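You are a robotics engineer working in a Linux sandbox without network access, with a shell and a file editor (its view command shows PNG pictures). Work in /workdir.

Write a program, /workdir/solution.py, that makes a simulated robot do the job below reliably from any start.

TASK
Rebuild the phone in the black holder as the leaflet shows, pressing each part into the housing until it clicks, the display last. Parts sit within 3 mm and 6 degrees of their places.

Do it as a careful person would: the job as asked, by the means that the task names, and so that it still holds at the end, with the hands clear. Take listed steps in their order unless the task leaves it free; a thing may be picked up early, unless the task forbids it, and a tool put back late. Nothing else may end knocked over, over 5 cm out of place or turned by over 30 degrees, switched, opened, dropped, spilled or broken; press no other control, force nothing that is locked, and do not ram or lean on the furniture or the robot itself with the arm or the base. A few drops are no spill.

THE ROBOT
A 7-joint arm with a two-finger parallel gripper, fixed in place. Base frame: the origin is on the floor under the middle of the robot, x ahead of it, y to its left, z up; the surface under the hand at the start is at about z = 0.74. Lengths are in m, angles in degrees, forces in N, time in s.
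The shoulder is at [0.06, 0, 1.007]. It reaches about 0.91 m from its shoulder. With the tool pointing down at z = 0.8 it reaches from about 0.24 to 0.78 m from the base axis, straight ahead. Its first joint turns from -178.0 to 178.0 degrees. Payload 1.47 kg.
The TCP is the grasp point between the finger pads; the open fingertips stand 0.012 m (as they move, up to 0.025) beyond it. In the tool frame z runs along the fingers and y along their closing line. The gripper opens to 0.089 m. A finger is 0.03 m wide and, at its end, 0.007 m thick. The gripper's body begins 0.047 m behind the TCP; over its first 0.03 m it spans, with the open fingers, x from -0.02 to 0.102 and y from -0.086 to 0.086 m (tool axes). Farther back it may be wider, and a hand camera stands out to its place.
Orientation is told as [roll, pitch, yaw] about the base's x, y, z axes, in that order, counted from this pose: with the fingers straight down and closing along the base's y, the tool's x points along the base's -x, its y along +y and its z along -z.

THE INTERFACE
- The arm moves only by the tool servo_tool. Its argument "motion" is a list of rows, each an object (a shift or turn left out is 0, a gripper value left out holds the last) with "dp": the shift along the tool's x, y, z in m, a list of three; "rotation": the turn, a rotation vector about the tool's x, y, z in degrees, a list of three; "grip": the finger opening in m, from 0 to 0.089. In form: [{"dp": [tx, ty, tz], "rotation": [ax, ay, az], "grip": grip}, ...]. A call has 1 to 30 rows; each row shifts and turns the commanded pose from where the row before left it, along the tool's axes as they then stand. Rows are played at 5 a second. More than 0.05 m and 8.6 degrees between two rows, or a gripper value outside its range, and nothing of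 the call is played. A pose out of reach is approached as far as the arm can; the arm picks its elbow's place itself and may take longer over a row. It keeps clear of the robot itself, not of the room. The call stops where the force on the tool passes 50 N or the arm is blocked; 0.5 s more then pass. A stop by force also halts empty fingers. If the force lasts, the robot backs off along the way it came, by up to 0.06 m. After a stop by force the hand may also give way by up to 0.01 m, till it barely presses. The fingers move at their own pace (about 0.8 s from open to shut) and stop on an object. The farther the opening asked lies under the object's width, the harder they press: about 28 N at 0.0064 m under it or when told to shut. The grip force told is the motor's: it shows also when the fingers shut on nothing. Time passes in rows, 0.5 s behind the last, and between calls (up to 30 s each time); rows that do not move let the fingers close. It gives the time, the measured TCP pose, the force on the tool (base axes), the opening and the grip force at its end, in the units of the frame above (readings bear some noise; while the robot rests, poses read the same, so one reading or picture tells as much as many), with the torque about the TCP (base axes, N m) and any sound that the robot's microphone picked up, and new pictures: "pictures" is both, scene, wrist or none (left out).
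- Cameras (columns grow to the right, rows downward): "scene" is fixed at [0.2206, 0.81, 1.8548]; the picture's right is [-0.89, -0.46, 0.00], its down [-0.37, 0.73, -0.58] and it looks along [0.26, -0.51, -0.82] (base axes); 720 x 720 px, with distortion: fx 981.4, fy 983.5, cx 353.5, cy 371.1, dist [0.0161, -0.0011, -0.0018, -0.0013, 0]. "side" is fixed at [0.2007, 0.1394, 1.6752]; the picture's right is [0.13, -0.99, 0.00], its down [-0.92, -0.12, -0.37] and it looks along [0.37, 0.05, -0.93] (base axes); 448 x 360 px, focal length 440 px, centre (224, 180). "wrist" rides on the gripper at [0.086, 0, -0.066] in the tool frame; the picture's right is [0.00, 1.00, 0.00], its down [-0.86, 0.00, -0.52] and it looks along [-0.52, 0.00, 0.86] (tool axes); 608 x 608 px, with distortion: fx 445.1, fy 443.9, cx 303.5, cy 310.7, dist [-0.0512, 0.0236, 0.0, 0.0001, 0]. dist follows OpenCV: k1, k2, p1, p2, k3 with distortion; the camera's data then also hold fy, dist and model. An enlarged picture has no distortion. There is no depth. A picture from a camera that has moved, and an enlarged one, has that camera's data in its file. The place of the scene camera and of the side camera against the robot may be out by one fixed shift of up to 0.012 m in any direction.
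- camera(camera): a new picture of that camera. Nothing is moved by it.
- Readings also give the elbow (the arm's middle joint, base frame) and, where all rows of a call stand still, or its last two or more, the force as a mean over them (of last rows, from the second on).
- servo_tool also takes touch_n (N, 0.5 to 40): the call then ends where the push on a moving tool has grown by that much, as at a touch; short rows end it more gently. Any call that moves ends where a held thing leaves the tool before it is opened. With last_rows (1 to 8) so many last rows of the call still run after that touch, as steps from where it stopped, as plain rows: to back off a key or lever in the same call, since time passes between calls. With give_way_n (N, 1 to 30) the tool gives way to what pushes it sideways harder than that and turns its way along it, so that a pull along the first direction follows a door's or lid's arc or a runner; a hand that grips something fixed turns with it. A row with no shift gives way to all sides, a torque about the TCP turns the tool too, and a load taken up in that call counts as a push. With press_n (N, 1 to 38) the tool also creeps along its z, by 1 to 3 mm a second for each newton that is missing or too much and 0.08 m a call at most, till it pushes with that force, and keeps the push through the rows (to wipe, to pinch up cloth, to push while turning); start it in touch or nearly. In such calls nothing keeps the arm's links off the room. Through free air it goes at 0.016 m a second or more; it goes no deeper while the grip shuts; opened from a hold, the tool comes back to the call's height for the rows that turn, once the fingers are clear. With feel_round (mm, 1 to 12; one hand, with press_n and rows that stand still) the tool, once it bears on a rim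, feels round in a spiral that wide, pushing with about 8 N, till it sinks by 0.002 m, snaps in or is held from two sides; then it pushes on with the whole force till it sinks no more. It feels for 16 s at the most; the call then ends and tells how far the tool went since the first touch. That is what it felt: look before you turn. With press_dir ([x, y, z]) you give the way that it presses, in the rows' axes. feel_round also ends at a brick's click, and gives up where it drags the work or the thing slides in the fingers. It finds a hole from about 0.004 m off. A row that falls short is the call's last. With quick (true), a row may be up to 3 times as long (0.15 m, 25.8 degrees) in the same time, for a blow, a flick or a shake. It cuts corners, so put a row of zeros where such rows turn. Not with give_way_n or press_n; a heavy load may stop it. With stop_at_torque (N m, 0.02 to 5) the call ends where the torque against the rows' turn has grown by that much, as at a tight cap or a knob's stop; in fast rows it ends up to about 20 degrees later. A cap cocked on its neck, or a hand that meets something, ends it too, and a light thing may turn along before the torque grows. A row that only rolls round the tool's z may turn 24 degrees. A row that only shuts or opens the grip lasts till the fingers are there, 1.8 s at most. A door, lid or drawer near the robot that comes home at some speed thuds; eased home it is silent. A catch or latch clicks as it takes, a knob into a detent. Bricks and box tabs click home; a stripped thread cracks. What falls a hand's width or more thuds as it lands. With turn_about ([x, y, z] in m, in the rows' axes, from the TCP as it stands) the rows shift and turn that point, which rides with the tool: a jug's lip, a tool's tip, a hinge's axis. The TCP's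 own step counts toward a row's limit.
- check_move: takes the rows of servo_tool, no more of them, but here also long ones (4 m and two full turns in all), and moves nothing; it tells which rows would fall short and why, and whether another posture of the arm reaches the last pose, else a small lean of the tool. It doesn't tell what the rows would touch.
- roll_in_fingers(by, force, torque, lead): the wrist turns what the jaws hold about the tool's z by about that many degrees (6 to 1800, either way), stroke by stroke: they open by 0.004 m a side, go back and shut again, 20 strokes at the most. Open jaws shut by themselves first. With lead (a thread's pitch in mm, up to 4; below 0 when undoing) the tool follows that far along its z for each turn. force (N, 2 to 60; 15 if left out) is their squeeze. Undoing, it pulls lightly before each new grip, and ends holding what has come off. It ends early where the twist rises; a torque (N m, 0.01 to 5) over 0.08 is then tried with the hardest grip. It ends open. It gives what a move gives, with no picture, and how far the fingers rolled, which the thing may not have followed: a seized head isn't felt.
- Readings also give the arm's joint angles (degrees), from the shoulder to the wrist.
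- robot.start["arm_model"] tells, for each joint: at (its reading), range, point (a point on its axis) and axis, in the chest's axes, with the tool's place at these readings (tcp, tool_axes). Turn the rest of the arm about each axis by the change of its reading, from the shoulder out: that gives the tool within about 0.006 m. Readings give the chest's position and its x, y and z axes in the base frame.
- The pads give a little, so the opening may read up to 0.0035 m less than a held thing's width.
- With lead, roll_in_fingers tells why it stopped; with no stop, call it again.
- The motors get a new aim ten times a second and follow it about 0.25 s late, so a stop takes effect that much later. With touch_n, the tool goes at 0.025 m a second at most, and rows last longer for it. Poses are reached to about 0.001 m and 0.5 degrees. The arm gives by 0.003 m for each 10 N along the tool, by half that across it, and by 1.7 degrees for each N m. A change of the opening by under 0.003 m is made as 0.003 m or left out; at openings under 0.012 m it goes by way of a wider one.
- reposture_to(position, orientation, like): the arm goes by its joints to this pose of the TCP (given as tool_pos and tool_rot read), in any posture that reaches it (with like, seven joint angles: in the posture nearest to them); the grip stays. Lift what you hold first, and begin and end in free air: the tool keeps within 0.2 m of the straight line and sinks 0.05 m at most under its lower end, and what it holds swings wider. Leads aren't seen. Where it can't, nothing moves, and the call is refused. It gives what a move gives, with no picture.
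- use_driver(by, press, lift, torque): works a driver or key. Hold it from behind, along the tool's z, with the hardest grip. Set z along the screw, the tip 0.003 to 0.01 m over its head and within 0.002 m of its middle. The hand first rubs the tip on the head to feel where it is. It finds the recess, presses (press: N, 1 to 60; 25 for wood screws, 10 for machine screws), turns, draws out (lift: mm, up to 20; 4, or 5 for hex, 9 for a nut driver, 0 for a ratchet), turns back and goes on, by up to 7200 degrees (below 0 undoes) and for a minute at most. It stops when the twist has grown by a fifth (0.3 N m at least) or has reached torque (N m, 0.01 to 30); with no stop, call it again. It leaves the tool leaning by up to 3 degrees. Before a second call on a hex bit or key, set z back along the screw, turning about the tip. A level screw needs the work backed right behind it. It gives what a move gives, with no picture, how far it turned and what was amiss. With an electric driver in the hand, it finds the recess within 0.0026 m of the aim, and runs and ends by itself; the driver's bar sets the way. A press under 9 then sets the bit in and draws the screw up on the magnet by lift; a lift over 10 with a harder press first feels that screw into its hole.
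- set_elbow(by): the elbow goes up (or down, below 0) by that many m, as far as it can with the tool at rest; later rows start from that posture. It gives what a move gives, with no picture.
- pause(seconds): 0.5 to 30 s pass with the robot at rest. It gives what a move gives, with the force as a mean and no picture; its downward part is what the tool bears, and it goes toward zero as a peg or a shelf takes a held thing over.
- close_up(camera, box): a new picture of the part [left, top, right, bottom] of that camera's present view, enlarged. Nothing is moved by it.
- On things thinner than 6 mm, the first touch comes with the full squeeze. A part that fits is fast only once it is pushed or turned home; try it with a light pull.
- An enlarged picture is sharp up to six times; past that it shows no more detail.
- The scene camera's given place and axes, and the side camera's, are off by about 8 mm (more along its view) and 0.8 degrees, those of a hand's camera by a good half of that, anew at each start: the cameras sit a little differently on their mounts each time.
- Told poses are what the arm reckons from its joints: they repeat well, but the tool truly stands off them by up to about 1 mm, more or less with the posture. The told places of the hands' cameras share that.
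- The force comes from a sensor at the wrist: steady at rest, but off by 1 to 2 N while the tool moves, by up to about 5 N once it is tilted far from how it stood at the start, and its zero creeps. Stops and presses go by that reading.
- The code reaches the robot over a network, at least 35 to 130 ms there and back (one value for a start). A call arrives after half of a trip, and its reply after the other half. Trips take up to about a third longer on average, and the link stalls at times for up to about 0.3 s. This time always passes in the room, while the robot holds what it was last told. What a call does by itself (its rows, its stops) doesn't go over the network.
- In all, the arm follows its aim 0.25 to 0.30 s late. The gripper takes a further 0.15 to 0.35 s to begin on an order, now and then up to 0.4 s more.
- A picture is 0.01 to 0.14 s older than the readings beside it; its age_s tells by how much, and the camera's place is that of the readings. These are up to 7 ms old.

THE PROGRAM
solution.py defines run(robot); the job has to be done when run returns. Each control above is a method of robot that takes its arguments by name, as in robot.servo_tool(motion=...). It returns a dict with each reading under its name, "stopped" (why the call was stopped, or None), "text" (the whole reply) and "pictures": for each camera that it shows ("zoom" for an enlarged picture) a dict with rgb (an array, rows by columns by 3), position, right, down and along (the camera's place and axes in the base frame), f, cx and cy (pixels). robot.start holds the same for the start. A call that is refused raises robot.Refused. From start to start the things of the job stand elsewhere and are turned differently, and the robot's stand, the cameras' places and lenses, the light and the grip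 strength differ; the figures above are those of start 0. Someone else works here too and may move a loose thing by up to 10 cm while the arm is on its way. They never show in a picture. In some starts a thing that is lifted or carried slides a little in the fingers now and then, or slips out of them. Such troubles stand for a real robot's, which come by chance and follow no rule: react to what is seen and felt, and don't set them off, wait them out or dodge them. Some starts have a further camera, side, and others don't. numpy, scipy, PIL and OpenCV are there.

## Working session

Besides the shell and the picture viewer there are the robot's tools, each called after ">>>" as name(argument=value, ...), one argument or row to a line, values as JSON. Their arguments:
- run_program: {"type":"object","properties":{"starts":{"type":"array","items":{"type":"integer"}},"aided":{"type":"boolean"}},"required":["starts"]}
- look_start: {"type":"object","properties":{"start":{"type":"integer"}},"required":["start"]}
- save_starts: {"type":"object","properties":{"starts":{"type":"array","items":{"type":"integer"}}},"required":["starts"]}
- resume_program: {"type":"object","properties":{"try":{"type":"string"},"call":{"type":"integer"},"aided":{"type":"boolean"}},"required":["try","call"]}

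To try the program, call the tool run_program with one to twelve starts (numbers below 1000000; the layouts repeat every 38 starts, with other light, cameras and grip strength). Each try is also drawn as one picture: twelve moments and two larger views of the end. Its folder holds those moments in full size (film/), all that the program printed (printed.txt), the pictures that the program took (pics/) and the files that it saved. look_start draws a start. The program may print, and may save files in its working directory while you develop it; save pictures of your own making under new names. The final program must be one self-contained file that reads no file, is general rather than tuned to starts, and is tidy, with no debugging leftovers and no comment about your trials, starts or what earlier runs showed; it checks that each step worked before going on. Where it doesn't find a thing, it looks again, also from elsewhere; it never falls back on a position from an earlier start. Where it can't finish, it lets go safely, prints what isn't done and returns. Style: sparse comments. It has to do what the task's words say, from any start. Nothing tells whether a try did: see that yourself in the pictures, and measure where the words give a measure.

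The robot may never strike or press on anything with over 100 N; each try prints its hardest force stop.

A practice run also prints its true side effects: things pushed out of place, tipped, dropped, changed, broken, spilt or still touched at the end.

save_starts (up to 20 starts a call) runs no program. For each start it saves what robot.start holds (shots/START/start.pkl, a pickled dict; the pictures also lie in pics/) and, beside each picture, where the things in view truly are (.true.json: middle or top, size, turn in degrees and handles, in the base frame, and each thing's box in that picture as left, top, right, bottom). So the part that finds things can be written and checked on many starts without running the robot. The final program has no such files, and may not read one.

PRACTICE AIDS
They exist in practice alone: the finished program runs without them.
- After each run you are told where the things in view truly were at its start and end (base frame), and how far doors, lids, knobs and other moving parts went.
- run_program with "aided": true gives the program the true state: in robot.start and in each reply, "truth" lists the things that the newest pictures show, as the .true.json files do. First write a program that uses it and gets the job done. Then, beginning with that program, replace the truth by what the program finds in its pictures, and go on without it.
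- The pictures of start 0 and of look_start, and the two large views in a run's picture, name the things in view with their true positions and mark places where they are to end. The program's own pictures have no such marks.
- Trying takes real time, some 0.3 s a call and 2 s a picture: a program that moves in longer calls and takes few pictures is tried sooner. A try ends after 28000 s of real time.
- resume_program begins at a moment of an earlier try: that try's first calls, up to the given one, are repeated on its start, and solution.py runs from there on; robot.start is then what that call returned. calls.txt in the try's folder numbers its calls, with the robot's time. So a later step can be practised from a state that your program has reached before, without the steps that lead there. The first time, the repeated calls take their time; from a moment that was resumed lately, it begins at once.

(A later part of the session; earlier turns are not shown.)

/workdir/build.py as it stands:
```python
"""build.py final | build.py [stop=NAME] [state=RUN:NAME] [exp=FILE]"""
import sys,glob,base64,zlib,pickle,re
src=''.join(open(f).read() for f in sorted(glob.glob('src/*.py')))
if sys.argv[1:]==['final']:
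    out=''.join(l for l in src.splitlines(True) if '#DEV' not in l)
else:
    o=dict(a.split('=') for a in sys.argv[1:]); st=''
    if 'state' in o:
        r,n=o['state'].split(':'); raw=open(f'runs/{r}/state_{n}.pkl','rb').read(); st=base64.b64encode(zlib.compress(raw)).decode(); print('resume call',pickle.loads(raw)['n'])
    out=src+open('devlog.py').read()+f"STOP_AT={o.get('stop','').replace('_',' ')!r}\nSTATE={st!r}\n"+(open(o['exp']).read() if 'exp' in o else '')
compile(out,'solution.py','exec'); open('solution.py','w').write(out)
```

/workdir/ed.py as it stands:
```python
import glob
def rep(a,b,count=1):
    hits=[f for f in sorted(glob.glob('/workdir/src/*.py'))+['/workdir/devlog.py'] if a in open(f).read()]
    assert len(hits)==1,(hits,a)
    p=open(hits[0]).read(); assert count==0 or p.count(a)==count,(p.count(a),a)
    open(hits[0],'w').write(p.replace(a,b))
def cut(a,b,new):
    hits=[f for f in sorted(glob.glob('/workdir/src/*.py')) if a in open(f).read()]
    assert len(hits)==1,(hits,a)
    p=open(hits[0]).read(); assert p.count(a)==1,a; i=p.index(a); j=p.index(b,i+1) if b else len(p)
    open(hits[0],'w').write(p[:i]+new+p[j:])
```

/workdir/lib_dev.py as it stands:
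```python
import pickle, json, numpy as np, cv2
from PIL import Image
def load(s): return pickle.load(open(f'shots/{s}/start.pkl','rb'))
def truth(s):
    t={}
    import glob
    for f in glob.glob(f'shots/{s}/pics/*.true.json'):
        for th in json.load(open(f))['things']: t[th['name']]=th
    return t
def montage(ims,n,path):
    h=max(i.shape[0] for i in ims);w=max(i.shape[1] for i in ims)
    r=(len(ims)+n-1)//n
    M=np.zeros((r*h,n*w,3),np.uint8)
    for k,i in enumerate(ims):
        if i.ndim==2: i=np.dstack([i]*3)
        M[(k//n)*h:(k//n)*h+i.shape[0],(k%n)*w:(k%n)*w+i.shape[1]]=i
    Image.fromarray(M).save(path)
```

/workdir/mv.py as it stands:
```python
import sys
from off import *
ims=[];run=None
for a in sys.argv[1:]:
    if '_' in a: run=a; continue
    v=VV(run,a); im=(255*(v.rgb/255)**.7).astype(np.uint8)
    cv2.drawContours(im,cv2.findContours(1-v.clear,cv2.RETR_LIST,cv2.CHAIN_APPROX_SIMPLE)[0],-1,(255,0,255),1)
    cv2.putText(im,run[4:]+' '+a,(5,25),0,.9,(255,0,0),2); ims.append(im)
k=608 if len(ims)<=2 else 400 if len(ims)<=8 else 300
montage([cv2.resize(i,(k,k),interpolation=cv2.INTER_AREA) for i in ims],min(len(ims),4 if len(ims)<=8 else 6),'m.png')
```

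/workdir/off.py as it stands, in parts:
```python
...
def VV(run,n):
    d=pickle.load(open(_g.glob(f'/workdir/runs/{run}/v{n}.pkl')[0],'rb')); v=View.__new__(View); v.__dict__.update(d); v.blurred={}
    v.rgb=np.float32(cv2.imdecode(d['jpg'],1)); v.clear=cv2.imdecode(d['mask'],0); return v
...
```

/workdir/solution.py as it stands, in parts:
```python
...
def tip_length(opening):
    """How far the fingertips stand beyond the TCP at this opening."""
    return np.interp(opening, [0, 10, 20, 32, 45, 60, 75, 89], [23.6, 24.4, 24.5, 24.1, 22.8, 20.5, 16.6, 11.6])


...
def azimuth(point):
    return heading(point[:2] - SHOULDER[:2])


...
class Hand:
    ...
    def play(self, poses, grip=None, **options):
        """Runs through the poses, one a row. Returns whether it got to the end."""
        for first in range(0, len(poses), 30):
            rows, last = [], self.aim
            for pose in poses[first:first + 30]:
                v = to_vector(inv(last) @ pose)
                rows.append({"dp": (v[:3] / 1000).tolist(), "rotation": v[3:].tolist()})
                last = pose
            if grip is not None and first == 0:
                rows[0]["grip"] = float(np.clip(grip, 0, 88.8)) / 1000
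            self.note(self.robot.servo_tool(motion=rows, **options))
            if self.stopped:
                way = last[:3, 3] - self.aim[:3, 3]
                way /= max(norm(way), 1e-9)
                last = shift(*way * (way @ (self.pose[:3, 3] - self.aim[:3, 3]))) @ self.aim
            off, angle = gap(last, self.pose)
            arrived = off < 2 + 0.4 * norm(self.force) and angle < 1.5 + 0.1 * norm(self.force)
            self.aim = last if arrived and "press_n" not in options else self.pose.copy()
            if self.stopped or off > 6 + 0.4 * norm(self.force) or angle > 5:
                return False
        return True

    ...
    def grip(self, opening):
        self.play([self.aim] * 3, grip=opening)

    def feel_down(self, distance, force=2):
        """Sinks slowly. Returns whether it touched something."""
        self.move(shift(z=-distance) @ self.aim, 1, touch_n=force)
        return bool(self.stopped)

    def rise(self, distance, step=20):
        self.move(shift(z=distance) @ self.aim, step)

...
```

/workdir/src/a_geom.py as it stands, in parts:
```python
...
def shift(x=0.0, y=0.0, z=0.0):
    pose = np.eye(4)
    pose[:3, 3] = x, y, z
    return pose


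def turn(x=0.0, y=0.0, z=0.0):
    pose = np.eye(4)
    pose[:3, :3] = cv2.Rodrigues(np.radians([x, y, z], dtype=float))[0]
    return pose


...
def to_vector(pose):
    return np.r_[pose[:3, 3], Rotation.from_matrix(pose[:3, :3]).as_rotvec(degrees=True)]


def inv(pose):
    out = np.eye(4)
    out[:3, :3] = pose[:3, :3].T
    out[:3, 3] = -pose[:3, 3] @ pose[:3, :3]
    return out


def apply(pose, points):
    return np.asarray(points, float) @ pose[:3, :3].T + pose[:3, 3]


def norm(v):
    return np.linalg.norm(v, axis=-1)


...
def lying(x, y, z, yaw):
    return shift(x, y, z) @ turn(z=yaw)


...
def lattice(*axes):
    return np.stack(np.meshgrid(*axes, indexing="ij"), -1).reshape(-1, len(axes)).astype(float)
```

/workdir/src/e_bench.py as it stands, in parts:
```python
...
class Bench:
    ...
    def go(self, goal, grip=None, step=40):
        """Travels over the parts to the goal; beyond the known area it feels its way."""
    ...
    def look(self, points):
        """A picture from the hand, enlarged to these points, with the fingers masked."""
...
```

>>> resume_program(
  try="018_start3",
  call=623,
  aided=true,
)

```text
start 3: the program ran to its end; ended at 856 s after 29 calls; force stops 0; side effects: none; picture: runs/019_start3/film.png
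truly, at the start (base frame, m): phone housing middle [0.444, -0.525, 0.755], turned 161.0 degrees; main board middle [0.587, -0.585, 0.754], turned 161.0 degrees; flat battery middle [0.304, -0.666, 0.742], turned 89.0 degrees; main camera middle [0.007, -0.544, 0.754], turned 159.0 degrees; earpiece middle [0.039, -0.482, 0.754], turned 149.0 degrees; selfie camera middle [-0.042, -0.519, 0.754], turned 148.0 degrees; loudspeaker middle [0.149, -0.442, 0.754], turned 158.0 degrees; charging module middle [0.087, -0.41, 0.754], turned 147.0 degrees; vibration motor middle [-0.01, -0.457, 0.754], turned 153.0 degrees; shield can middle [0.48, -0.404, 0.753], turned 163.0 degrees; display link middle [0.531, -0.424, 0.753], turned 154.0 degrees; link cover middle [0.582, -0.444, 0.752], turned 162.0 degrees; motor bracket middle [0.638, -0.466, 0.752], turned 155.0 degrees; display panel middle [0.094, -0.555, 0.752], turned 151.0 degrees
truly, at the end (base frame, m): phone housing middle [0.29, -0.56, 0.757], turned -180.0 degrees; main board middle [0.272, -0.562, 0.758], turned -180.0 degrees; flat battery middle [0.301, -0.562, 0.758], turned -180.0 degrees; main camera middle [0.271, -0.613, 0.758], turned 179.0 degrees; earpiece middle [0.291, -0.615, 0.758], turned -180.0 degrees; loudspeaker middle [0.273, -0.508, 0.758], turned -180.0 degrees; charging module middle [0.294, -0.508, 0.758], turned -180.0 degrees; shield can middle [0.272, -0.554, 0.76], turned 180.0 degrees; display link middle [0.272, -0.59, 0.759], turned -179.0 degrees; link cover middle [0.272, -0.59, 0.761], turned -179.0 degrees; motor bracket middle [0.301, -0.508, 0.76], turned -180.0 degrees; display panel middle [0.29, -0.559, 0.763], turned 179.0 degrees; small parts board middle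 [0.059, -0.486, 0.746], turned 153.0 degrees; large parts board middle [0.53, -0.51, 0.746], turned 159.0 degrees; phone leaflet middle [0.304, -0.793, 0.873], turned 179.0 degrees
{'name': 'phone housing', 'centre': [0.29, -0.56, 0.757], 'yaw': 180.0, 'tilt': 0, 'foot_top_z': [0.754, 0.759]}
{'name': 'shield can', 'centre': [0.273, -0.555, 0.76], 'yaw': 180.0, 'tilt': 0, 'foot_top_z': [0.758, 0.761]}
{'name': 'link cover', 'centre': [0.273, -0.591, 0.761], 'yaw': -180.0, 'tilt': 0, 'foot_top_z': [0.76, 0.761]}
{'name': 'motor bracket', 'centre': [0.301, -0.509, 0.76], 'yaw': -180.0, 'tilt': 0, 'foot_top_z': [0.76, 0.761]}
{'name': 'display panel', 'centre': [0.291, -0.561, 0.763], 'yaw': 180.0, 'tilt': 0, 'foot_top_z': [0.761, 0.765]}
0 0 1.08 -0.02 [-5.92 17.96 32.11] 0
0 45 0.98 -0.52 [-2.96 10.5  21.92] 0
0 -45 0.98 -0.12 [-4.5   9.97 22.64] 0
0 45 0.68 -0.82 [-5.03 16.37 31.48] 0
0 -45 1.08 -0.42 [-6.16 13.58 32.18] 0
{'name': 'display panel', 'centre': [0.29, -0.559, 0.763], 'yaw': 179.0, 'tilt': 0, 'foot_top_z': [0.761, 0.765]}
```

```bash
cd /workdir && grep -c snap runs/018_start3/moves.txt; grep snap runs/018_start3/moves.txt | cut -c1-110; ls runs/00[1-3]*/ | head -60 | tr '\n' ' '; python mv.py 018_start3 132 135 136 146
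```

```text
12
[186.3 c133] [ 273.5 -563.2  782.2] tip 758.56 tw -21 F [-3.05  8.91 18.35] g 0.0 21.5 [-86  40  20  94 -17  4
[233.0 c171] [ 302.8 -563.2  784.3] tip 760.64 tw -23 F [-4.04  9.02 18.67] g 0.0 22.5 [-82  42  20  91 -17  5
[299.7 c222] [ 311.3 -616.3  784.5] tip 760.76 tw 68 F [-3.74  8.17 17.81] g 0.0 22.2 [-81  52  20  73 -18  58
[350.1 c261] [ 291.9 -616.3  784.6] tip 760.86 tw 69 F [-1.46  3.81 11.64] g 0.0 22.3 [-81  50  17  76 -16  56
[408.8 c308] [ 271.6 -614.5  784.8] tip 761.13 tw 71 F [-1.29  4.21 11.34] g 0.0 22.1 [-82  48  15  78 -14  55
[459.4 c347] [ 312.3 -509.   783.6] tip 759.96 tw 64 F [-2.09  4.04 11.58] g 0.0 21.4 [-78  34  16 104 -12  44
[512.7 c390] [ 295.1 -508.9  783.6] tip 759.94 tw 65 F [-3.97  8.62 18.83] g 0.0 22.3 [-76  32  12 106  -9  43
[559.5 c429] [ 274.  -509.1  784.6] tip 760.97 tw 67 F [-2.08  5.7  11.43] g 0.0 22.3 [-75  30   8 109  -6  42
[602.3 c464] [ 276.1 -591.   785.6] tip 761.92 tw 70 F [0.1 0.  0.6] g 0.0 21.9 [-74  43   5  86  -5  52 -67] 
[650.7 c502] [ 272.9 -555.2  784.9] tip 761.22 tw -21 F [-1.11  4.34 11.61] g 0.0 22.0 [-57  37 -14  97  12  4
[694.7 c537] [ 301.2 -509.3  785.6] tip 761.94 tw 65 F [ 0.4 -0.1  0.3] g 0.0 20.3 [-69  32   5 106  -4  43 -6
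[741.1 c574] [ 276.9 -590.7  786.4] tip 762.79 tw 70 F [ 0.3 -0.1  0.4] g 0.0 22.7 [-72  43   2  86  -2  52 -6
calls.txt film film.png leaf0.png leaf1.png leaf10.png leaf2.png leaf3.png leaf4.png leaf5.png leaf6.png leaf7.png leaf8.png leaf9.png pics printed.txt solution.py 
```

View /workdir/m.png

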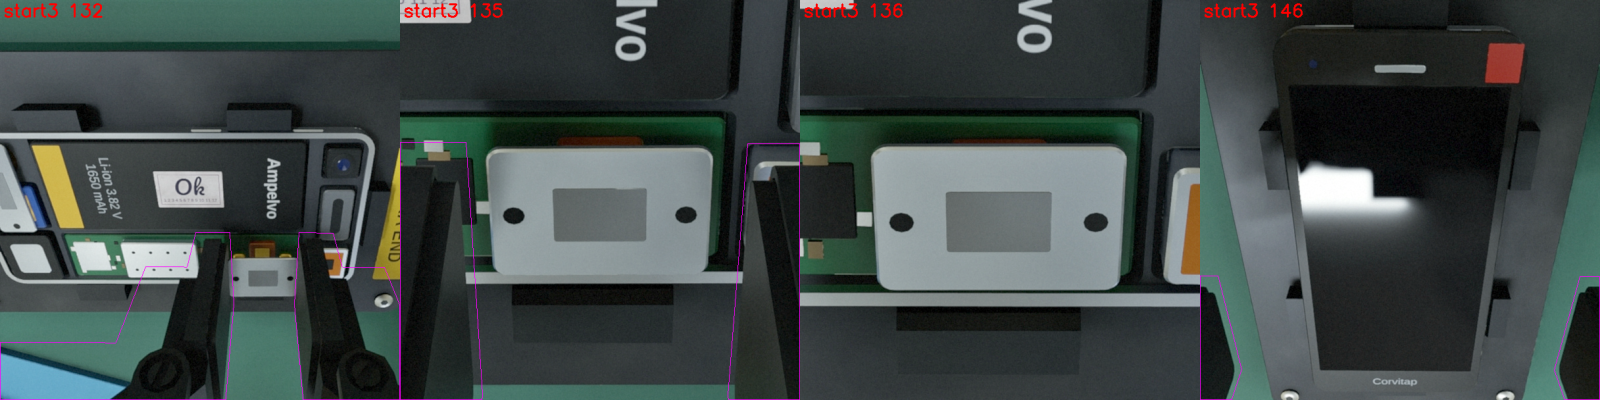

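```bash
cd /workdir && cat > x1.py <<'EOF'
def experiment(job):
    h,b=job.hand,job.bench; h.aim=h.pose.copy()
    def z(x,y,r=9): b.look(apply(b.phone,lattice([x-r,x+r],[y-r,y+r],[6])))
    def at(x,y,f): return b.phone@lying(x,y,5.2+4.6+tip_length(0),f)@turn(x=180)
    b.go(shift(z=-4)@at(90,20,0),grip=89); z(30,21); z(29,58)
    b.go(shift(z=-4)@at(-90,20,180),grip=89); z(-30,21); z(-29,-40)
    h.rise(30); tool=at(0,0,0); b.go(shift(z=9)@tool,grip=0); h.grip(0); h.feel_down(12); z(30,21)
    r=apply(turn(z=azimuth(tool[:3,3])),[1,0,0])
    for k in range(10):
        side=h.force*[1,1,0]
        h.play([shift(*(side*0.1+[0,0,-1]))@h.aim]*4); print(to_vector(inv(tool)@h.aim)[:3],to_vector(inv(tool)@h.pose)[:3],h.force,h.clicks)
        if h.force[2]>36 or h.clicks: break
    z(30,21); h.rise(25); h.aim=h.pose.copy()
EOF
python build.py state=018_start3:display exp=x1.py
```

```text
resume call 578
```

>>> resume_program(
  try="018_start3",
  call=623,
)

```text
start 3: the program ran to its end; ended at 846 s after 30 calls; force stops 0; side effects: none; picture: runs/020_start3/film.png
truly, at the start (base frame, m): phone housing middle [0.444, -0.525, 0.755], turned 161.0 degrees; main board middle [0.587, -0.585, 0.754], turned 161.0 degrees; flat battery middle [0.304, -0.666, 0.742], turned 89.0 degrees; main camera middle [0.007, -0.544, 0.754], turned 159.0 degrees; earpiece middle [0.039, -0.482, 0.754], turned 149.0 degrees; selfie camera middle [-0.042, -0.519, 0.754], turned 148.0 degrees; loudspeaker middle [0.149, -0.442, 0.754], turned 158.0 degrees; charging module middle [0.087, -0.41, 0.754], turned 147.0 degrees; vibration motor middle [-0.01, -0.457, 0.754], turned 153.0 degrees; shield can middle [0.48, -0.404, 0.753], turned 163.0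 degrees; display link middle [0.531, -0.424, 0.753], turned 154.0 degrees; link cover middle [0.582, -0.444, 0.752], turned 162.0 degrees; motor bracket middle [0.638, -0.466, 0.752], turned 155.0 degrees; display panel middle [0.094, -0.555, 0.752], turned 151.0 degrees
truly, at the end (base frame, m): phone housing middle [0.29, -0.56, 0.757], turned 180.0 degrees; display panel middle [0.29, -0.559, 0.763], turned 180.0 degrees; phone leaflet middle [0.304, -0.793, 0.873], turned 179.0 degrees; small parts board middle [0.059, -0.486, 0.746], turned 153.0 degrees; large parts board middle [0.53, -0.51, 0.746], turned 159.0 degrees
[-0.03  0.28 -0.18] [-0.    0.34 -0.98] [0.18 0.38 2.55] 0
[-0.05  0.32  0.82] [-0.1   0.24 -0.98] [-0.08  1.05  4.75] 0
[-0.04  0.42  1.82] [-0.1   0.24 -0.88] [-0.4   2.    6.46] 0
[-0.    0.62  2.82] [-0.1   0.14 -0.78] [-0.7   2.95  8.09] 0
[0.07 0.92 3.82] [-0.1   0.24 -0.68] [-1.18  2.57  9.19] 0
[0.19 1.17 4.82] [-0.1   0.24 -0.68] [-0.55  2.2  10.05] 0
[-0.1   0.24 -0.68] [-0.1   0.24 -0.68] [-0.67  2.59 10.89] 0
[-0.03  0.5   0.32] [-0.1   0.24 -0.68] [-0.81  2.86 11.61] 0
[0.05 0.78 1.32] [-0.1   0.14 -0.58] [-1.06  3.79 13.26] 0
[0.15 1.16 2.32] [-0.1   0.34 -0.58] [-0.68  2.63 13.86] 0
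```

```bash
cd /workdir && python mv.py 020_start3 1 2 3 4 5 6
```

```text
(no output)
```

View /workdir/m.png

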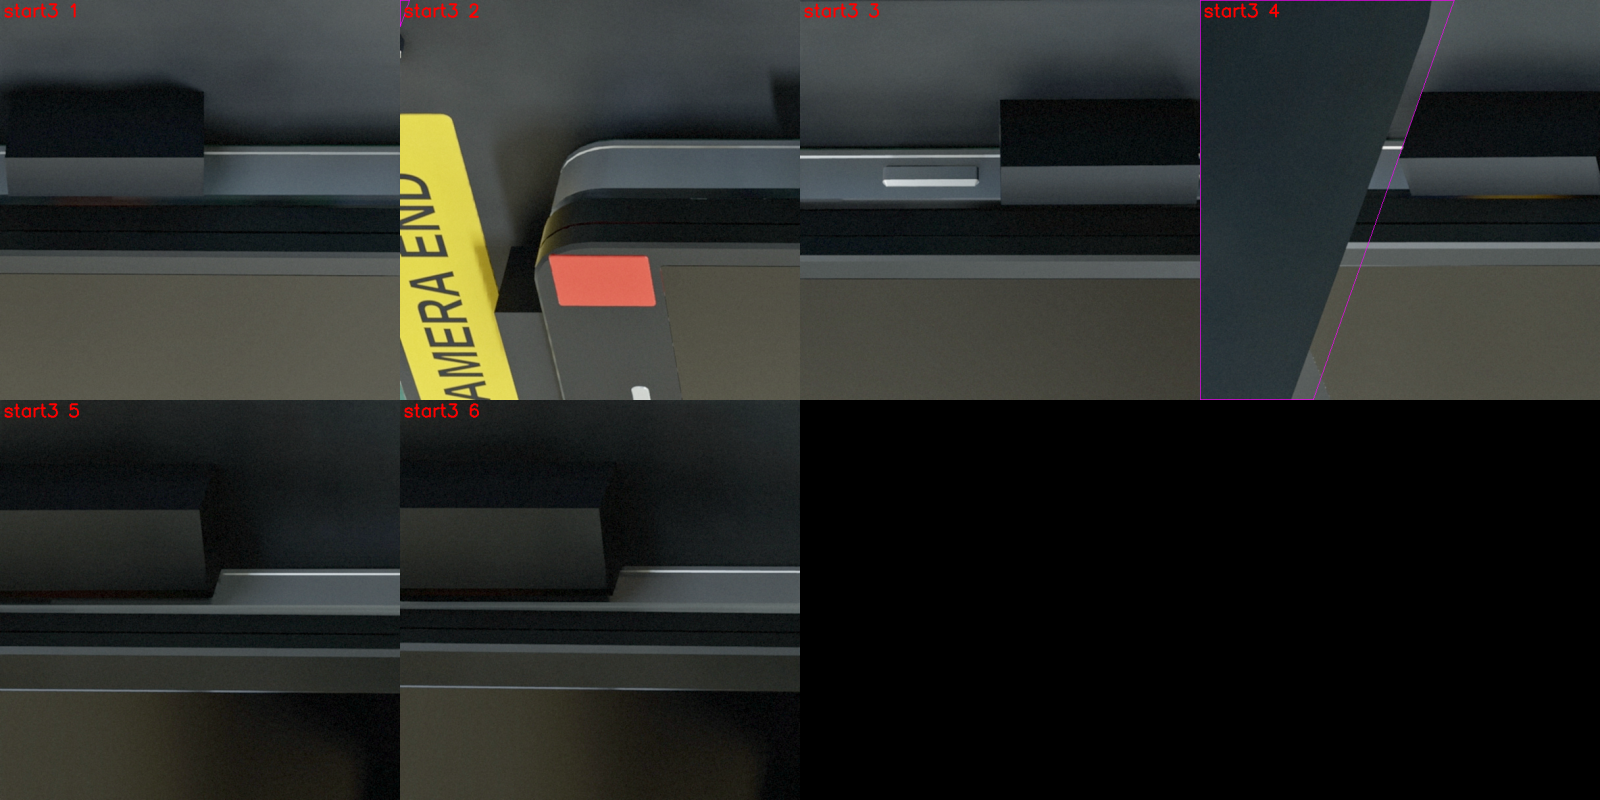

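```bash
cd /workdir && python - <<'EOF'
from off import *
ims=[]
for n,(y0,y1) in ((1,(120,420)),(2,(190,490)),(5,(130,430)),(6,(130,430))):
    v=VV('020_start3',n); im=cv2.GaussianBlur(v.rgb,(0,0),.7)[y0:y1,100:500]
    ims.append(cv2.resize(np.uint8(255*np.clip(im/110,0,1)**.6),None,fx=1.8,fy=1.8,interpolation=cv2.INTER_CUBIC)[::-1])
montage(ims,2,'m.png')
EOF
```

```text
(no output)
```

View /workdir/m.png

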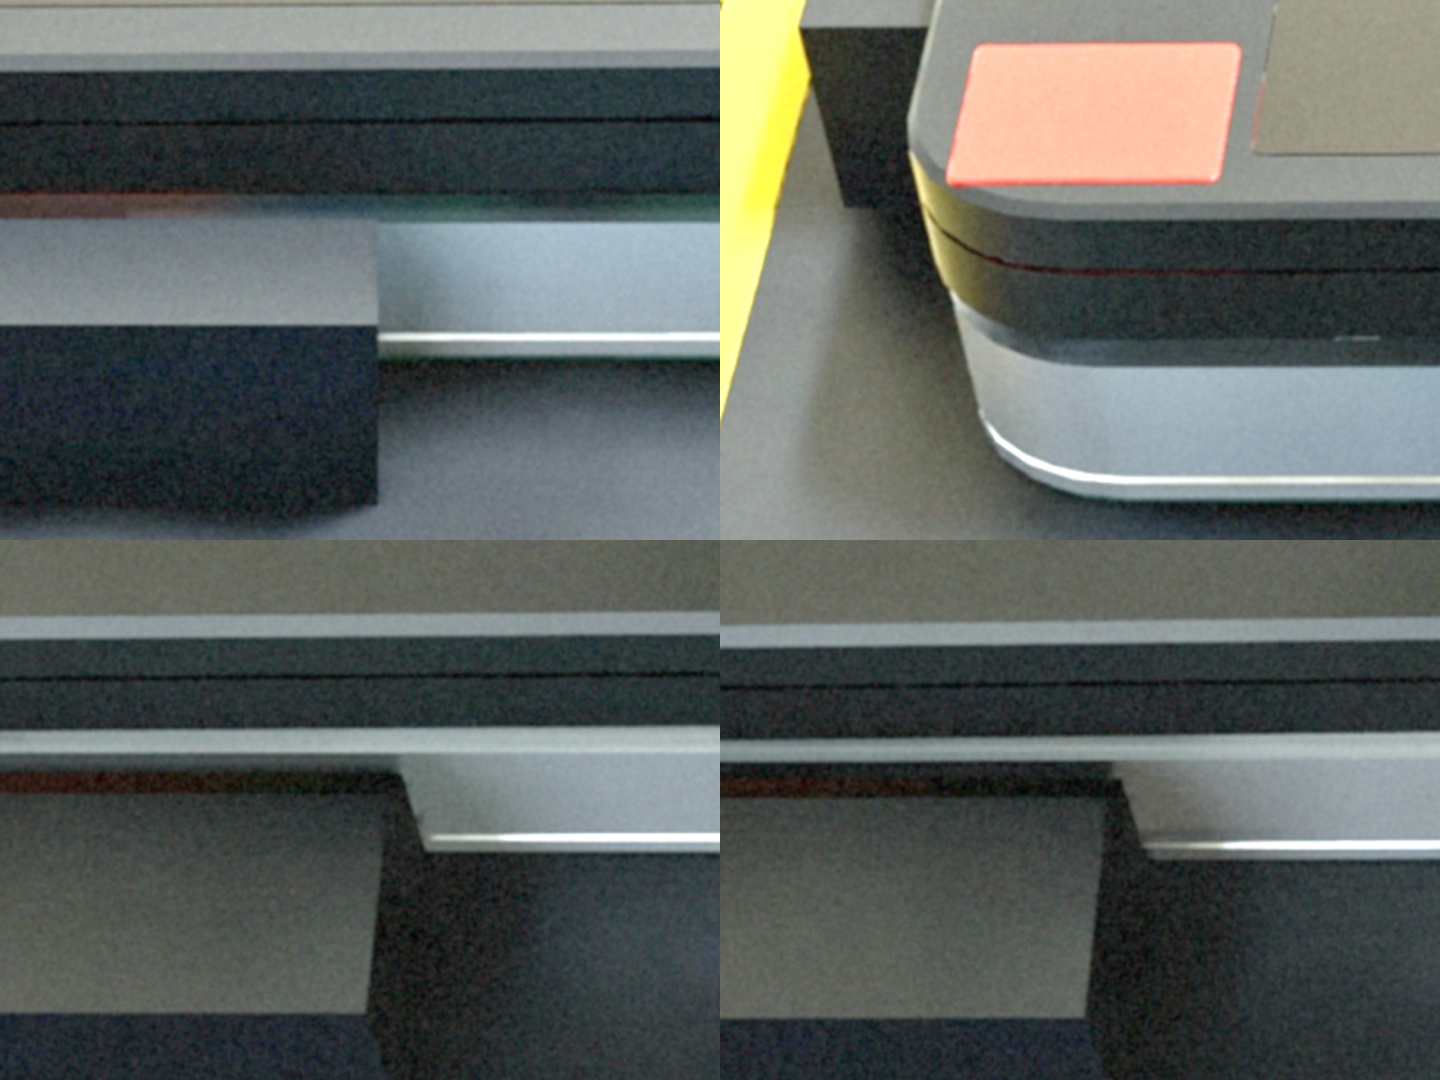

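```bash
cd /workdir && python - <<'EOF'
from ed import *
rep('off < 2 + 0.4 * norm(self.force)','off < 2 + 0.8 * norm(self.force)'); rep('off > 6 + 0.4 * norm(self.force)','off > 6 + 0.8 * norm(self.force)')
EOF
cat > x1.py <<'EOF'
def experiment(job):
    h,b=job.hand,job.bench; h.aim=h.pose.copy()
    def z(x,y,r=9): b.look(apply(b.phone,lattice([x-r,x+r],[y-r,y+r],[6])))
    def at(x,y,f): return b.phone@lying(x,y,5.2+4.6+tip_length(0),f)@turn(x=180)
    h.rise(30); tool=at(0,0,0); b.go(shift(z=9)@tool,grip=0); h.grip(0); h.feel_down(12); z(30,21)
    for k in range(15):
        side=h.force*[1,1,0]
        h.play([shift(*(side*0.15+[0,0,-(3 if h.force[2]<30 else 1.5)]))@h.aim]*4); print(to_vector(inv(tool)@h.aim)[:3],to_vector(inv(tool)@h.pose)[:3],h.force,h.clicks)
        if norm(h.force)>46 or h.clicks: break
    z(30,21); h.rise(40); h.aim=h.pose.copy()
EOF
python build.py state=018_start3:display exp=x1.py; python - <<'EOF'
from lib_dev import *
import glob
fs=[glob.glob(f'runs/00*/leaf{k}.png')[0] for k in range(11)]
montage([cv2.resize(np.array(Image.open(f).convert('RGB')),(450,450),interpolation=cv2.INTER_AREA) for f in fs],4,'m.png')
EOF
```

```text
resume call 578
```

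>>> resume_program(
  try="018_start3",
  call=623,
)

```text
start 3: the program ran to its end; ended at 827 s after 17 calls; force stops 0; side effects: none; picture: runs/021_start3/film.png
truly, at the start (base frame, m): phone housing middle [0.444, -0.525, 0.755], turned 161.0 degrees; main board middle [0.587, -0.585, 0.754], turned 161.0 degrees; flat battery middle [0.304, -0.666, 0.742], turned 89.0 degrees; main camera middle [0.007, -0.544, 0.754], turned 159.0 degrees; earpiece middle [0.039, -0.482, 0.754], turned 149.0 degrees; selfie camera middle [-0.042, -0.519, 0.754], turned 148.0 degrees; loudspeaker middle [0.149, -0.442, 0.754], turned 158.0 degrees; charging module middle [0.087, -0.41, 0.754], turned 147.0 degrees; vibration motor middle [-0.01, -0.457, 0.754], turned 153.0 degrees; shield can middle [0.48, -0.404, 0.753], turned 163.0 degrees; display link middle [0.531, -0.424, 0.753], turned 154.0 degrees; link cover middle [0.582, -0.444, 0.752], turned 162.0 degrees; motor bracket middle [0.638, -0.466, 0.752], turned 155.0 degrees; display panel middle [0.094, -0.555, 0.752], turned 151.0 degrees
truly, at the end (base frame, m): phone housing middle [0.29, -0.56, 0.757], turned -180.0 degrees; display panel middle [0.29, -0.56, 0.762], turned 180.0 degrees; phone leaflet middle [0.304, -0.793, 0.873], turned 179.0 degrees; small parts board middle [0.059, -0.486, 0.746], turned 153.0 degrees; large parts board middle [0.53, -0.51, 0.746], turned 159.0 degrees
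[-0.04 -0.02  1.82] [-0.1  -0.66 -0.88] [-0.41  2.23  5.38] 0
[0.02 0.32 4.82] [ 0.   -0.56 -0.68] [-0.51  2.43  9.39] 0
[0.09 0.68 7.82] [-0.2  -0.76 -0.48] [-1.33  4.75 14.05] 0
[ 0.29  1.39 10.82] [-0.1  -0.76 -0.38] [-0.95  5.58 17.15] 0
[ 0.43  2.23 13.82] [-0.2  -0.76 -0.28] [-2.09  6.63 21.38] 0
[ 0.75  3.23 16.82] [-0.1  -0.66 -0.18] [-2.26  6.71 25.2 ] 0
[ 1.08  4.23 19.82] [-0.1  -0.56 -0.08] [-2.17  8.33 29.52] 0
[ 1.41  5.48 22.82] [ 0.2  -0.16  0.62] [-2.41  8.78 33.32] 1
```

View /workdir/m.png

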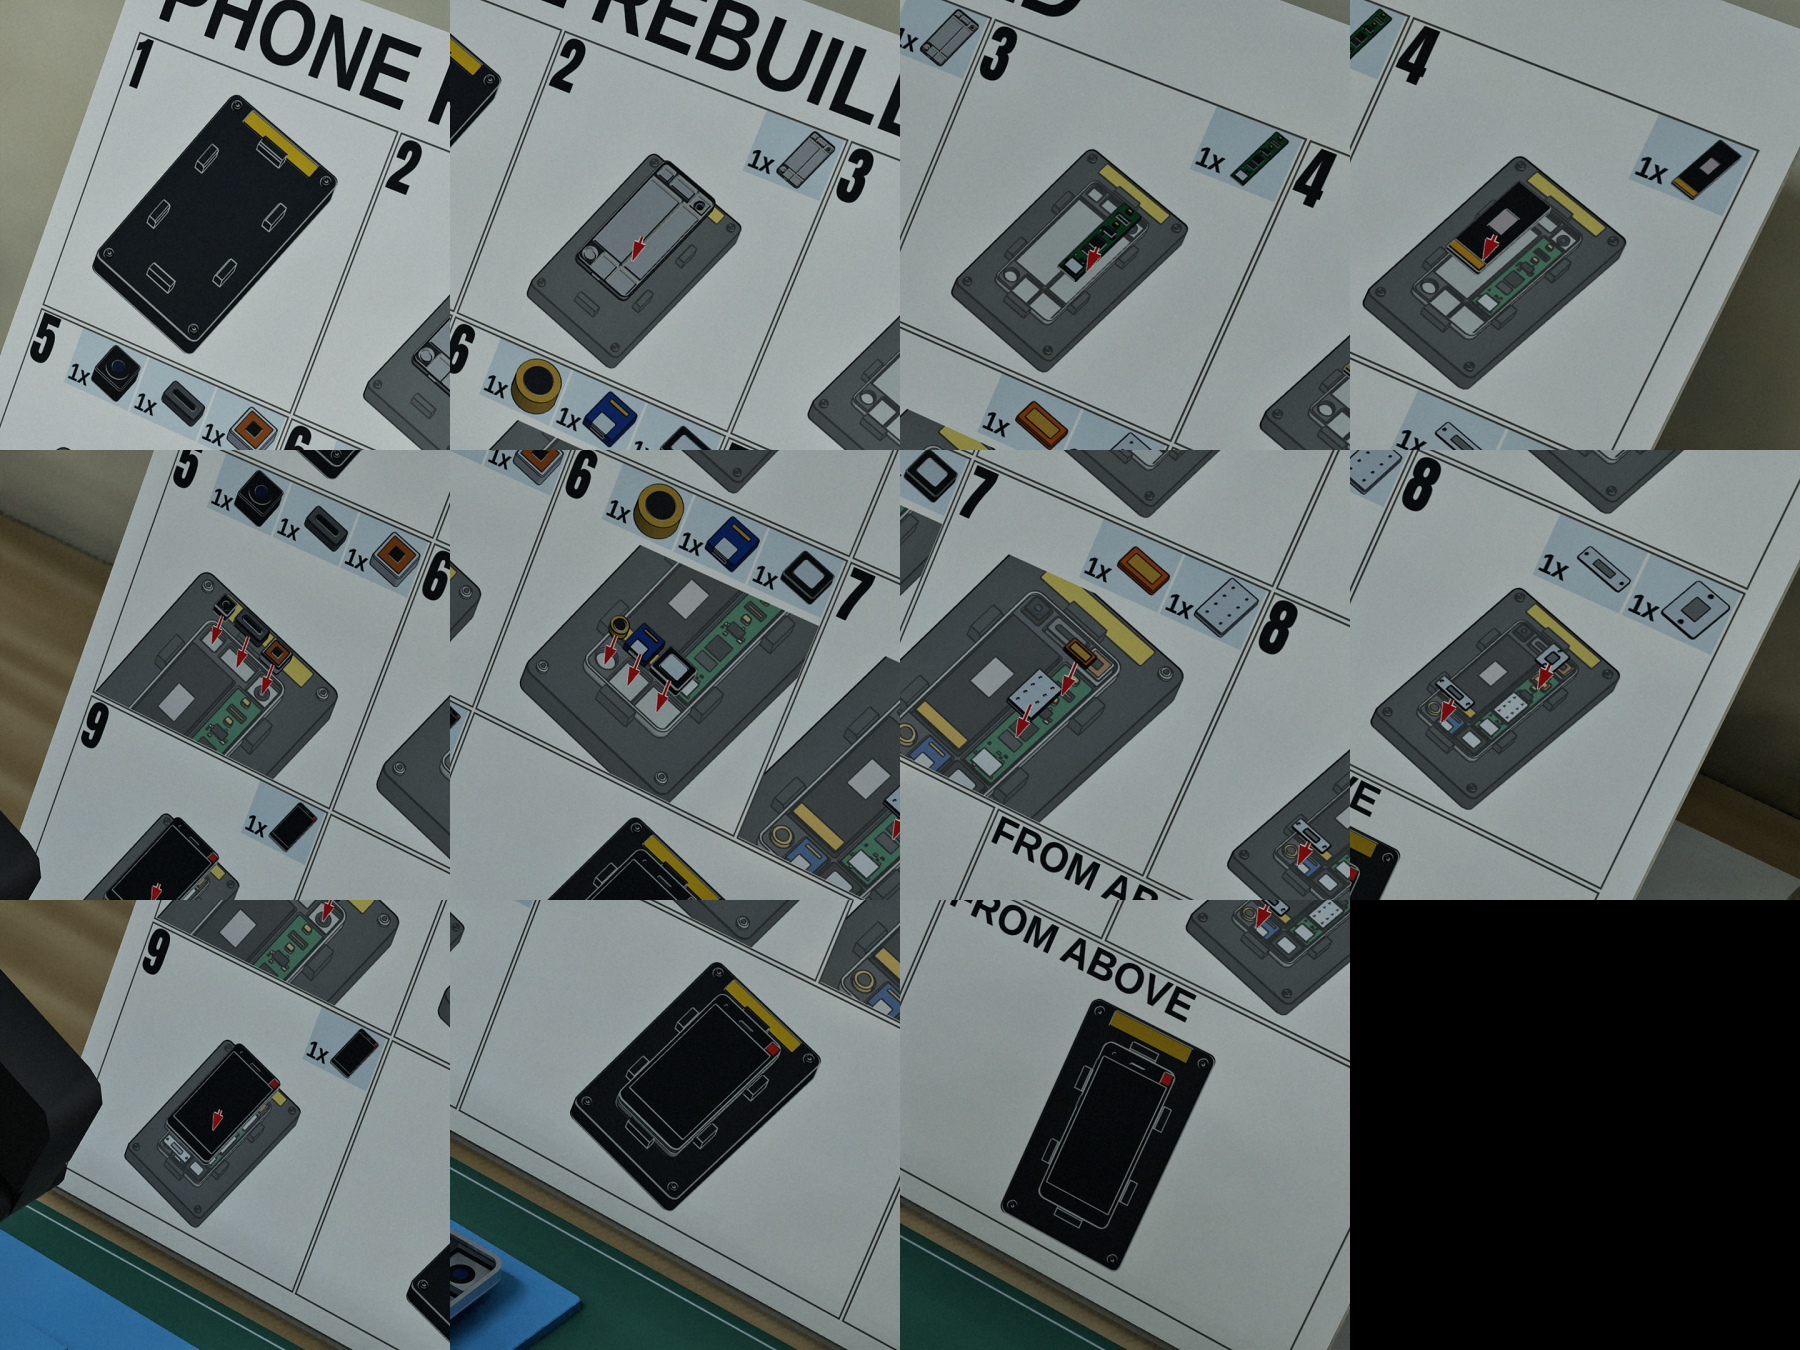

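```bash
cd /workdir && wc -l src/*.py && cat src/a_geom.py src/b_parts.py
```

```text
   82 src/a_geom.py
  123 src/b_parts.py
  211 src/c_view.py
  144 src/d_hand.py
  280 src/e_bench.py
  314 src/f_job.py
 1154 total
"""Rebuilds the phone in its holder. Lengths are in mm, angles in degrees, poses are 4x4 matrices."""
import copy
import itertools
from collections import namedtuple

import cv2
import numpy as np
from scipy.optimize import least_squares
from scipy.spatial.transform import Rotation


class Trouble(Exception):
    """A step did not work."""


# ---------------------------------------------------------------- geometry

def shift(x=0.0, y=0.0, z=0.0):
    pose = np.eye(4)
    pose[:3, 3] = x, y, z
    return pose


def turn(x=0.0, y=0.0, z=0.0):
    pose = np.eye(4)
    pose[:3, :3] = cv2.Rodrigues(np.radians([x, y, z], dtype=float))[0]
    return pose


def from_vector(v):
    return shift(*v[:3]) @ turn(*v[3:6])


def to_vector(pose):
    return np.r_[pose[:3, 3], Rotation.from_matrix(pose[:3, :3]).as_rotvec(degrees=True)]


def inv(pose):
    out = np.eye(4)
    out[:3, :3] = pose[:3, :3].T
    out[:3, 3] = -pose[:3, 3] @ pose[:3, :3]
    return out


def apply(pose, points):
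    return np.asarray(points, float) @ pose[:3, :3].T + pose[:3, 3]


def norm(v):
    return np.linalg.norm(v, axis=-1)


def wrap(angle, period=360.0):
    return (angle + period / 2) % period - period / 2


def heading(v):
    return np.degrees(np.arctan2(v[1], v[0]))


def yaw_of(pose):
    return heading(pose[:2, 0])


def tilt_of(pose):
    return np.degrees(np.arccos(min(1.0, abs(pose[2, 2]))))


def lying(x, y, z, yaw):
    return shift(x, y, z) @ turn(z=yaw)


def gap(a, b):
    """Distance and angle between two poses."""
    v = to_vector(inv(a) @ b)
    return norm(v[:3]), norm(v[3:])


def lattice(*axes):
    return np.stack(np.meshgrid(*axes, indexing="ij"), -1).reshape(-1, len(axes)).astype(float)


# ---------------------------------------------------------------- the parts

COLOURS = {
    "black": (30, 30, 32), "grey": (95, 95, 105), "silver": (160, 160, 162), "gold": (190, 150, 35),
    "orange": (175, 85, 15), "green": (15, 85, 40), "navy": (25, 55, 135), "red": (190, 35, 30),
}
# Hue, its spread and the least saturation.
HUES = {"gold": (48, 12, 0.5), "orange": (26, 12, 0.6), "green": (145, 20, 0.55), "navy": (230, 11, 0.45),
        "red": (2, 12, 0.5), "blue": (203, 11, 0.36)}

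# A rounded rectangle on a part's top at height z; a pocket also has the height of its rim.
Mark = namedtuple("Mark", "colour x y w h r z rim", defaults=(None,))


def outline(x, y, w, h, r, step):
    """Points and outward normals along a rounded rectangle."""
    points, normals = [], []
    for k in range(4):
        n = np.array([np.cos(k * np.pi / 2), np.sin(k * np.pi / 2)]).round()
        t = np.array([-n[1], n[0]])
        out, half = abs(n) @ [w / 2, h / 2], abs(t) @ [w / 2, h / 2] - r
        count = int(round(2 * half / step))
        for s in (np.arange(count) + 0.5) / max(count, 1) * 2 - 1:
            points.append(n * out + t * half * s)
            normals.append(n)
        count = int(round(r * np.pi / 2 / step))
        for a in (np.arange(count) + 0.5) / max(count, 1) * np.pi / 2:
            normals.append(n * np.cos(a) + t * np.sin(a))
            points.append(n * (out - r) + t * half + r * normals[-1])
    return np.array(points) + [x, y], np.array(normals)


def outside_by(points, x, y, w, h, r):
    """Signed distance of points from a rounded rectangle."""
    q = abs(points[..., :2] - [x, y]) - [w / 2 - r, h / 2 - r]
    return norm(np.maximum(q, 0)) + np.minimum(q.max(-1), 0) - r


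class Part:
    """A part's look. Its frame lies in the middle of its underside, y toward the phone's camera end."""

    def __init__(self, name, size, colour, marks, period=360, use_outline=False):
        self.name, self.colour, self.period = name, colour, period
        self.w, self.h, self.thick, self.r = size
        self.marks = [Mark(*m) for m in marks]
        self.radius = np.hypot(self.w, self.h) / 2
        self.big = self.radius > 30
        rows = []
        for i, m in enumerate(self.marks):
            points, normals = outline(*m[1:6], min((m.w + m.h) / 14, 2.0))
            under = [u.colour for u in self.marks[:i] if outside_by(np.array(m[1:3]), *u[1:6]) < 0]
            contrast = np.subtract(COLOURS[(under or [colour])[-1]], COLOURS[m.colour])
            rows += [[*p, *n, m.rim or m.z, m.z, *contrast / norm(contrast), i] for p, n in zip(points, normals)]
        if use_outline:
            points, normals = outline(0, 0, self.w, self.h, self.r, min((self.w + self.h) / 30, 3.0))
            rows += [[*p, *n, 0.4, self.thick - 0.4, 0, 0, 0, -1] for p, n in zip(points, normals)]
        # x, y, normal, height seen from outside and from inside, colour step going out, mark number
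        self.edges = np.array(rows)

    def __repr__(self):
        return self.name

    def corners(self, pose, margin=0.0):
        x, y = self.w / 2 + margin, self.h / 2 + margin
        return apply(pose, lattice([-x, x], [-y, y], [0, self.thick]))


HOLDER = Part("holder", (103.3, 175.2, 14.4, 5.8), "black", [
    ("gold", 0, 80, 66.2, 12.2, 0.6, 14),
    *[("silver", x, y, 7.2, 7.2, 3.6, 15.1) for x in (-44, 44) for y in (-80, 80)],
    *[("black", x, y, 2.4, 2.4, 1.2, 16) for x in (-44, 44) for y in (-80, 80)]], use_outline=True)
HOUSING = Part("housing", (60, 128, 5.2, 6), "black", [
    ("silver", 0, 0, 60, 128, 6.1, 5.2), ("black", 0, 0, 56.6, 124.6, 4.4, 5.2),
    ("silver", -11.3, 2.5, 32.66, 82.66, 0.6, 1.2, 3.1), ("silver", 17.7, 2.5, 19.66, 82.66, 0.6, 1.2, 3.1),
    ("silver", -20.5, 55, 10.66, 10.66, 0.6, 1.2, 3.1), ("silver", -1, 55, 20.66, 10.66, 0.6, 1.2, 3.1),
    ("silver", 19.5, 53.5, 14.66, 14.66, 0.6, 1.2, 3.1), ("silver", -21, -51.5, 11.6, 11.6, 5.8, 1.2, 3.1),
    ("silver", -4, -51.5, 16.66, 18.66, 0.6, 1.2, 3.1), ("silver", 17, -51.5, 20.66, 18.66, 0.6, 1.2, 3.1),
    ("black", 19.5, 53.5, 8.9, 8.9, 4.45, 1.2)])
BOARD = Part("main board", (19, 82, 2.4, 1), "green", [
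    ("silver", 0, -33, 13, 11, 0.4, 2.6), ("black", 0, -14, 11, 7, 0.3, 2.5), ("black", 0, -3, 11, 11, 0.3, 2.5),
    ("black", 0, 11.5, 9, 6, 0.3, 2.5), ("black", 0, 28, 12, 5, 0.3, 2.45), ("gold", 0, 28, 10, 1.5, 0.3, 2.45),
    ("gold", 0, 19.75, 5, 4, 1.4, 4.2), ("gold", 0, 36.25, 5, 4, 1.4, 4.2)], use_outline=True)
BATTERY = Part("battery", (32, 82, 4.6, 1.5), "black", [
    ("gold", 0, -36, 30, 8, 0.4, 4.65), ("silver", 0, 5, 13.1, 21.1, 0.4, 4.65)], use_outline=True)
SELFIE = Part("selfie camera", (10, 10, 4.6, 1), "black", [], 90, use_outline=True)
EARPIECE = Part("earpiece", (20, 10, 4.6, 1.5), "grey", [("black", 0, 0, 14, 3.5, 1.7, 4.7)], 180)
CAMERA = Part("main camera", (14, 14, 4.8, 1.5), "silver", [
    ("orange", 0, 0, 11, 11, 0.3, 4.9), ("black", 0, 0, 5, 5, 0.3, 4.9)], 90)
MOTOR = Part("vibration motor", (11, 11, 4.2, 5.5), "gold", [("black", 0, 0, 7.2, 7.2, 3.6, 4.3)], 0)
CHARGER = Part("charging module", (16, 18, 4.2, 1), "navy", [
    ("gold", 0, 5.5, 10, 2, 0.3, 4.3), ("silver", 0, -5.2, 8.4, 7.6, 0.8, 4.3)])
SPEAKER = Part("loudspeaker", (20, 18, 4.6, 1.8), "black", [("silver", 0, 0, 13, 11, 1.8, 4.7)], 180)
LINK = Part("display link", (15, 9, 2, 0.8), "orange", [("gold", 0, 0, 11, 5, 0.3, 2.1)], 180)
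SHIELD = Part("shield can", (16, 26, 2.6, 1), "silver", [
    ("black", x, y, 1.2, 1.2, 0.6, 2.7) for x in (-4, 4) for y in (-9, -3, 3, 9)], 180)
BRACKET = Part("motor bracket", (32, 12, 0.8, 1.6), "silver", [
    ("black", x, 0, 2.2, 2.2, 1.1, 0.9) for x in (-13.5, 13.5)], 180)
COVER = Part("link cover", (17, 23, 0.8, 1.6), "silver", [("black", 0, y, 2.2, 2.2, 1.1, 0.9) for y in (-9, 9)], 180)
DISPLAY = Part("display", (60, 128, 4.6, 7), "black", [
    ("red", 25, 58, 8, 9, 0.4, 4.7), ("silver", 0, 56.5, 12, 1.8, 0.9, 4.7)], use_outline=True)

# The leaflet's order, with each part's place in the housing.
SEATS = {
    BOARD: (17.7, 2.5, 1.2), BATTERY: (-11.3, 2.5, 1.2),
    SELFIE: (-20.5, 55, 1.2), EARPIECE: (-1, 55, 1.2), CAMERA: (19.5, 53.5, 1.2),
    MOTOR: (-21, -51.5, 1.2), CHARGER: (-4, -51.5, 1.2), SPEAKER: (17, -51.5, 1.2),
    LINK: (17.7, 30.5, 3.6), SHIELD: (17.7, -5.5, 3.6),
    BRACKET: (-11, -51.5, 5.4), COVER: (17.7, 30.5, 5.6),
    DISPLAY: (0, 0, 5.2),
}


def assembly(parts):
    """The look of the housing with these parts in it."""
    whole = copy.copy(HOUSING)
    for part in parts:
        x, y, z = SEATS[part]
        bare = outside_by(whole.edges, x, y, part.w, part.h, part.r) > 1.2
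        marks = part.edges[part.edges[:, 9] >= 0] + [x, y, 0, 0, z, z, 0, 0, 0, 0]
        whole.edges = np.r_[whole.edges[bare], marks]
    return whole
```

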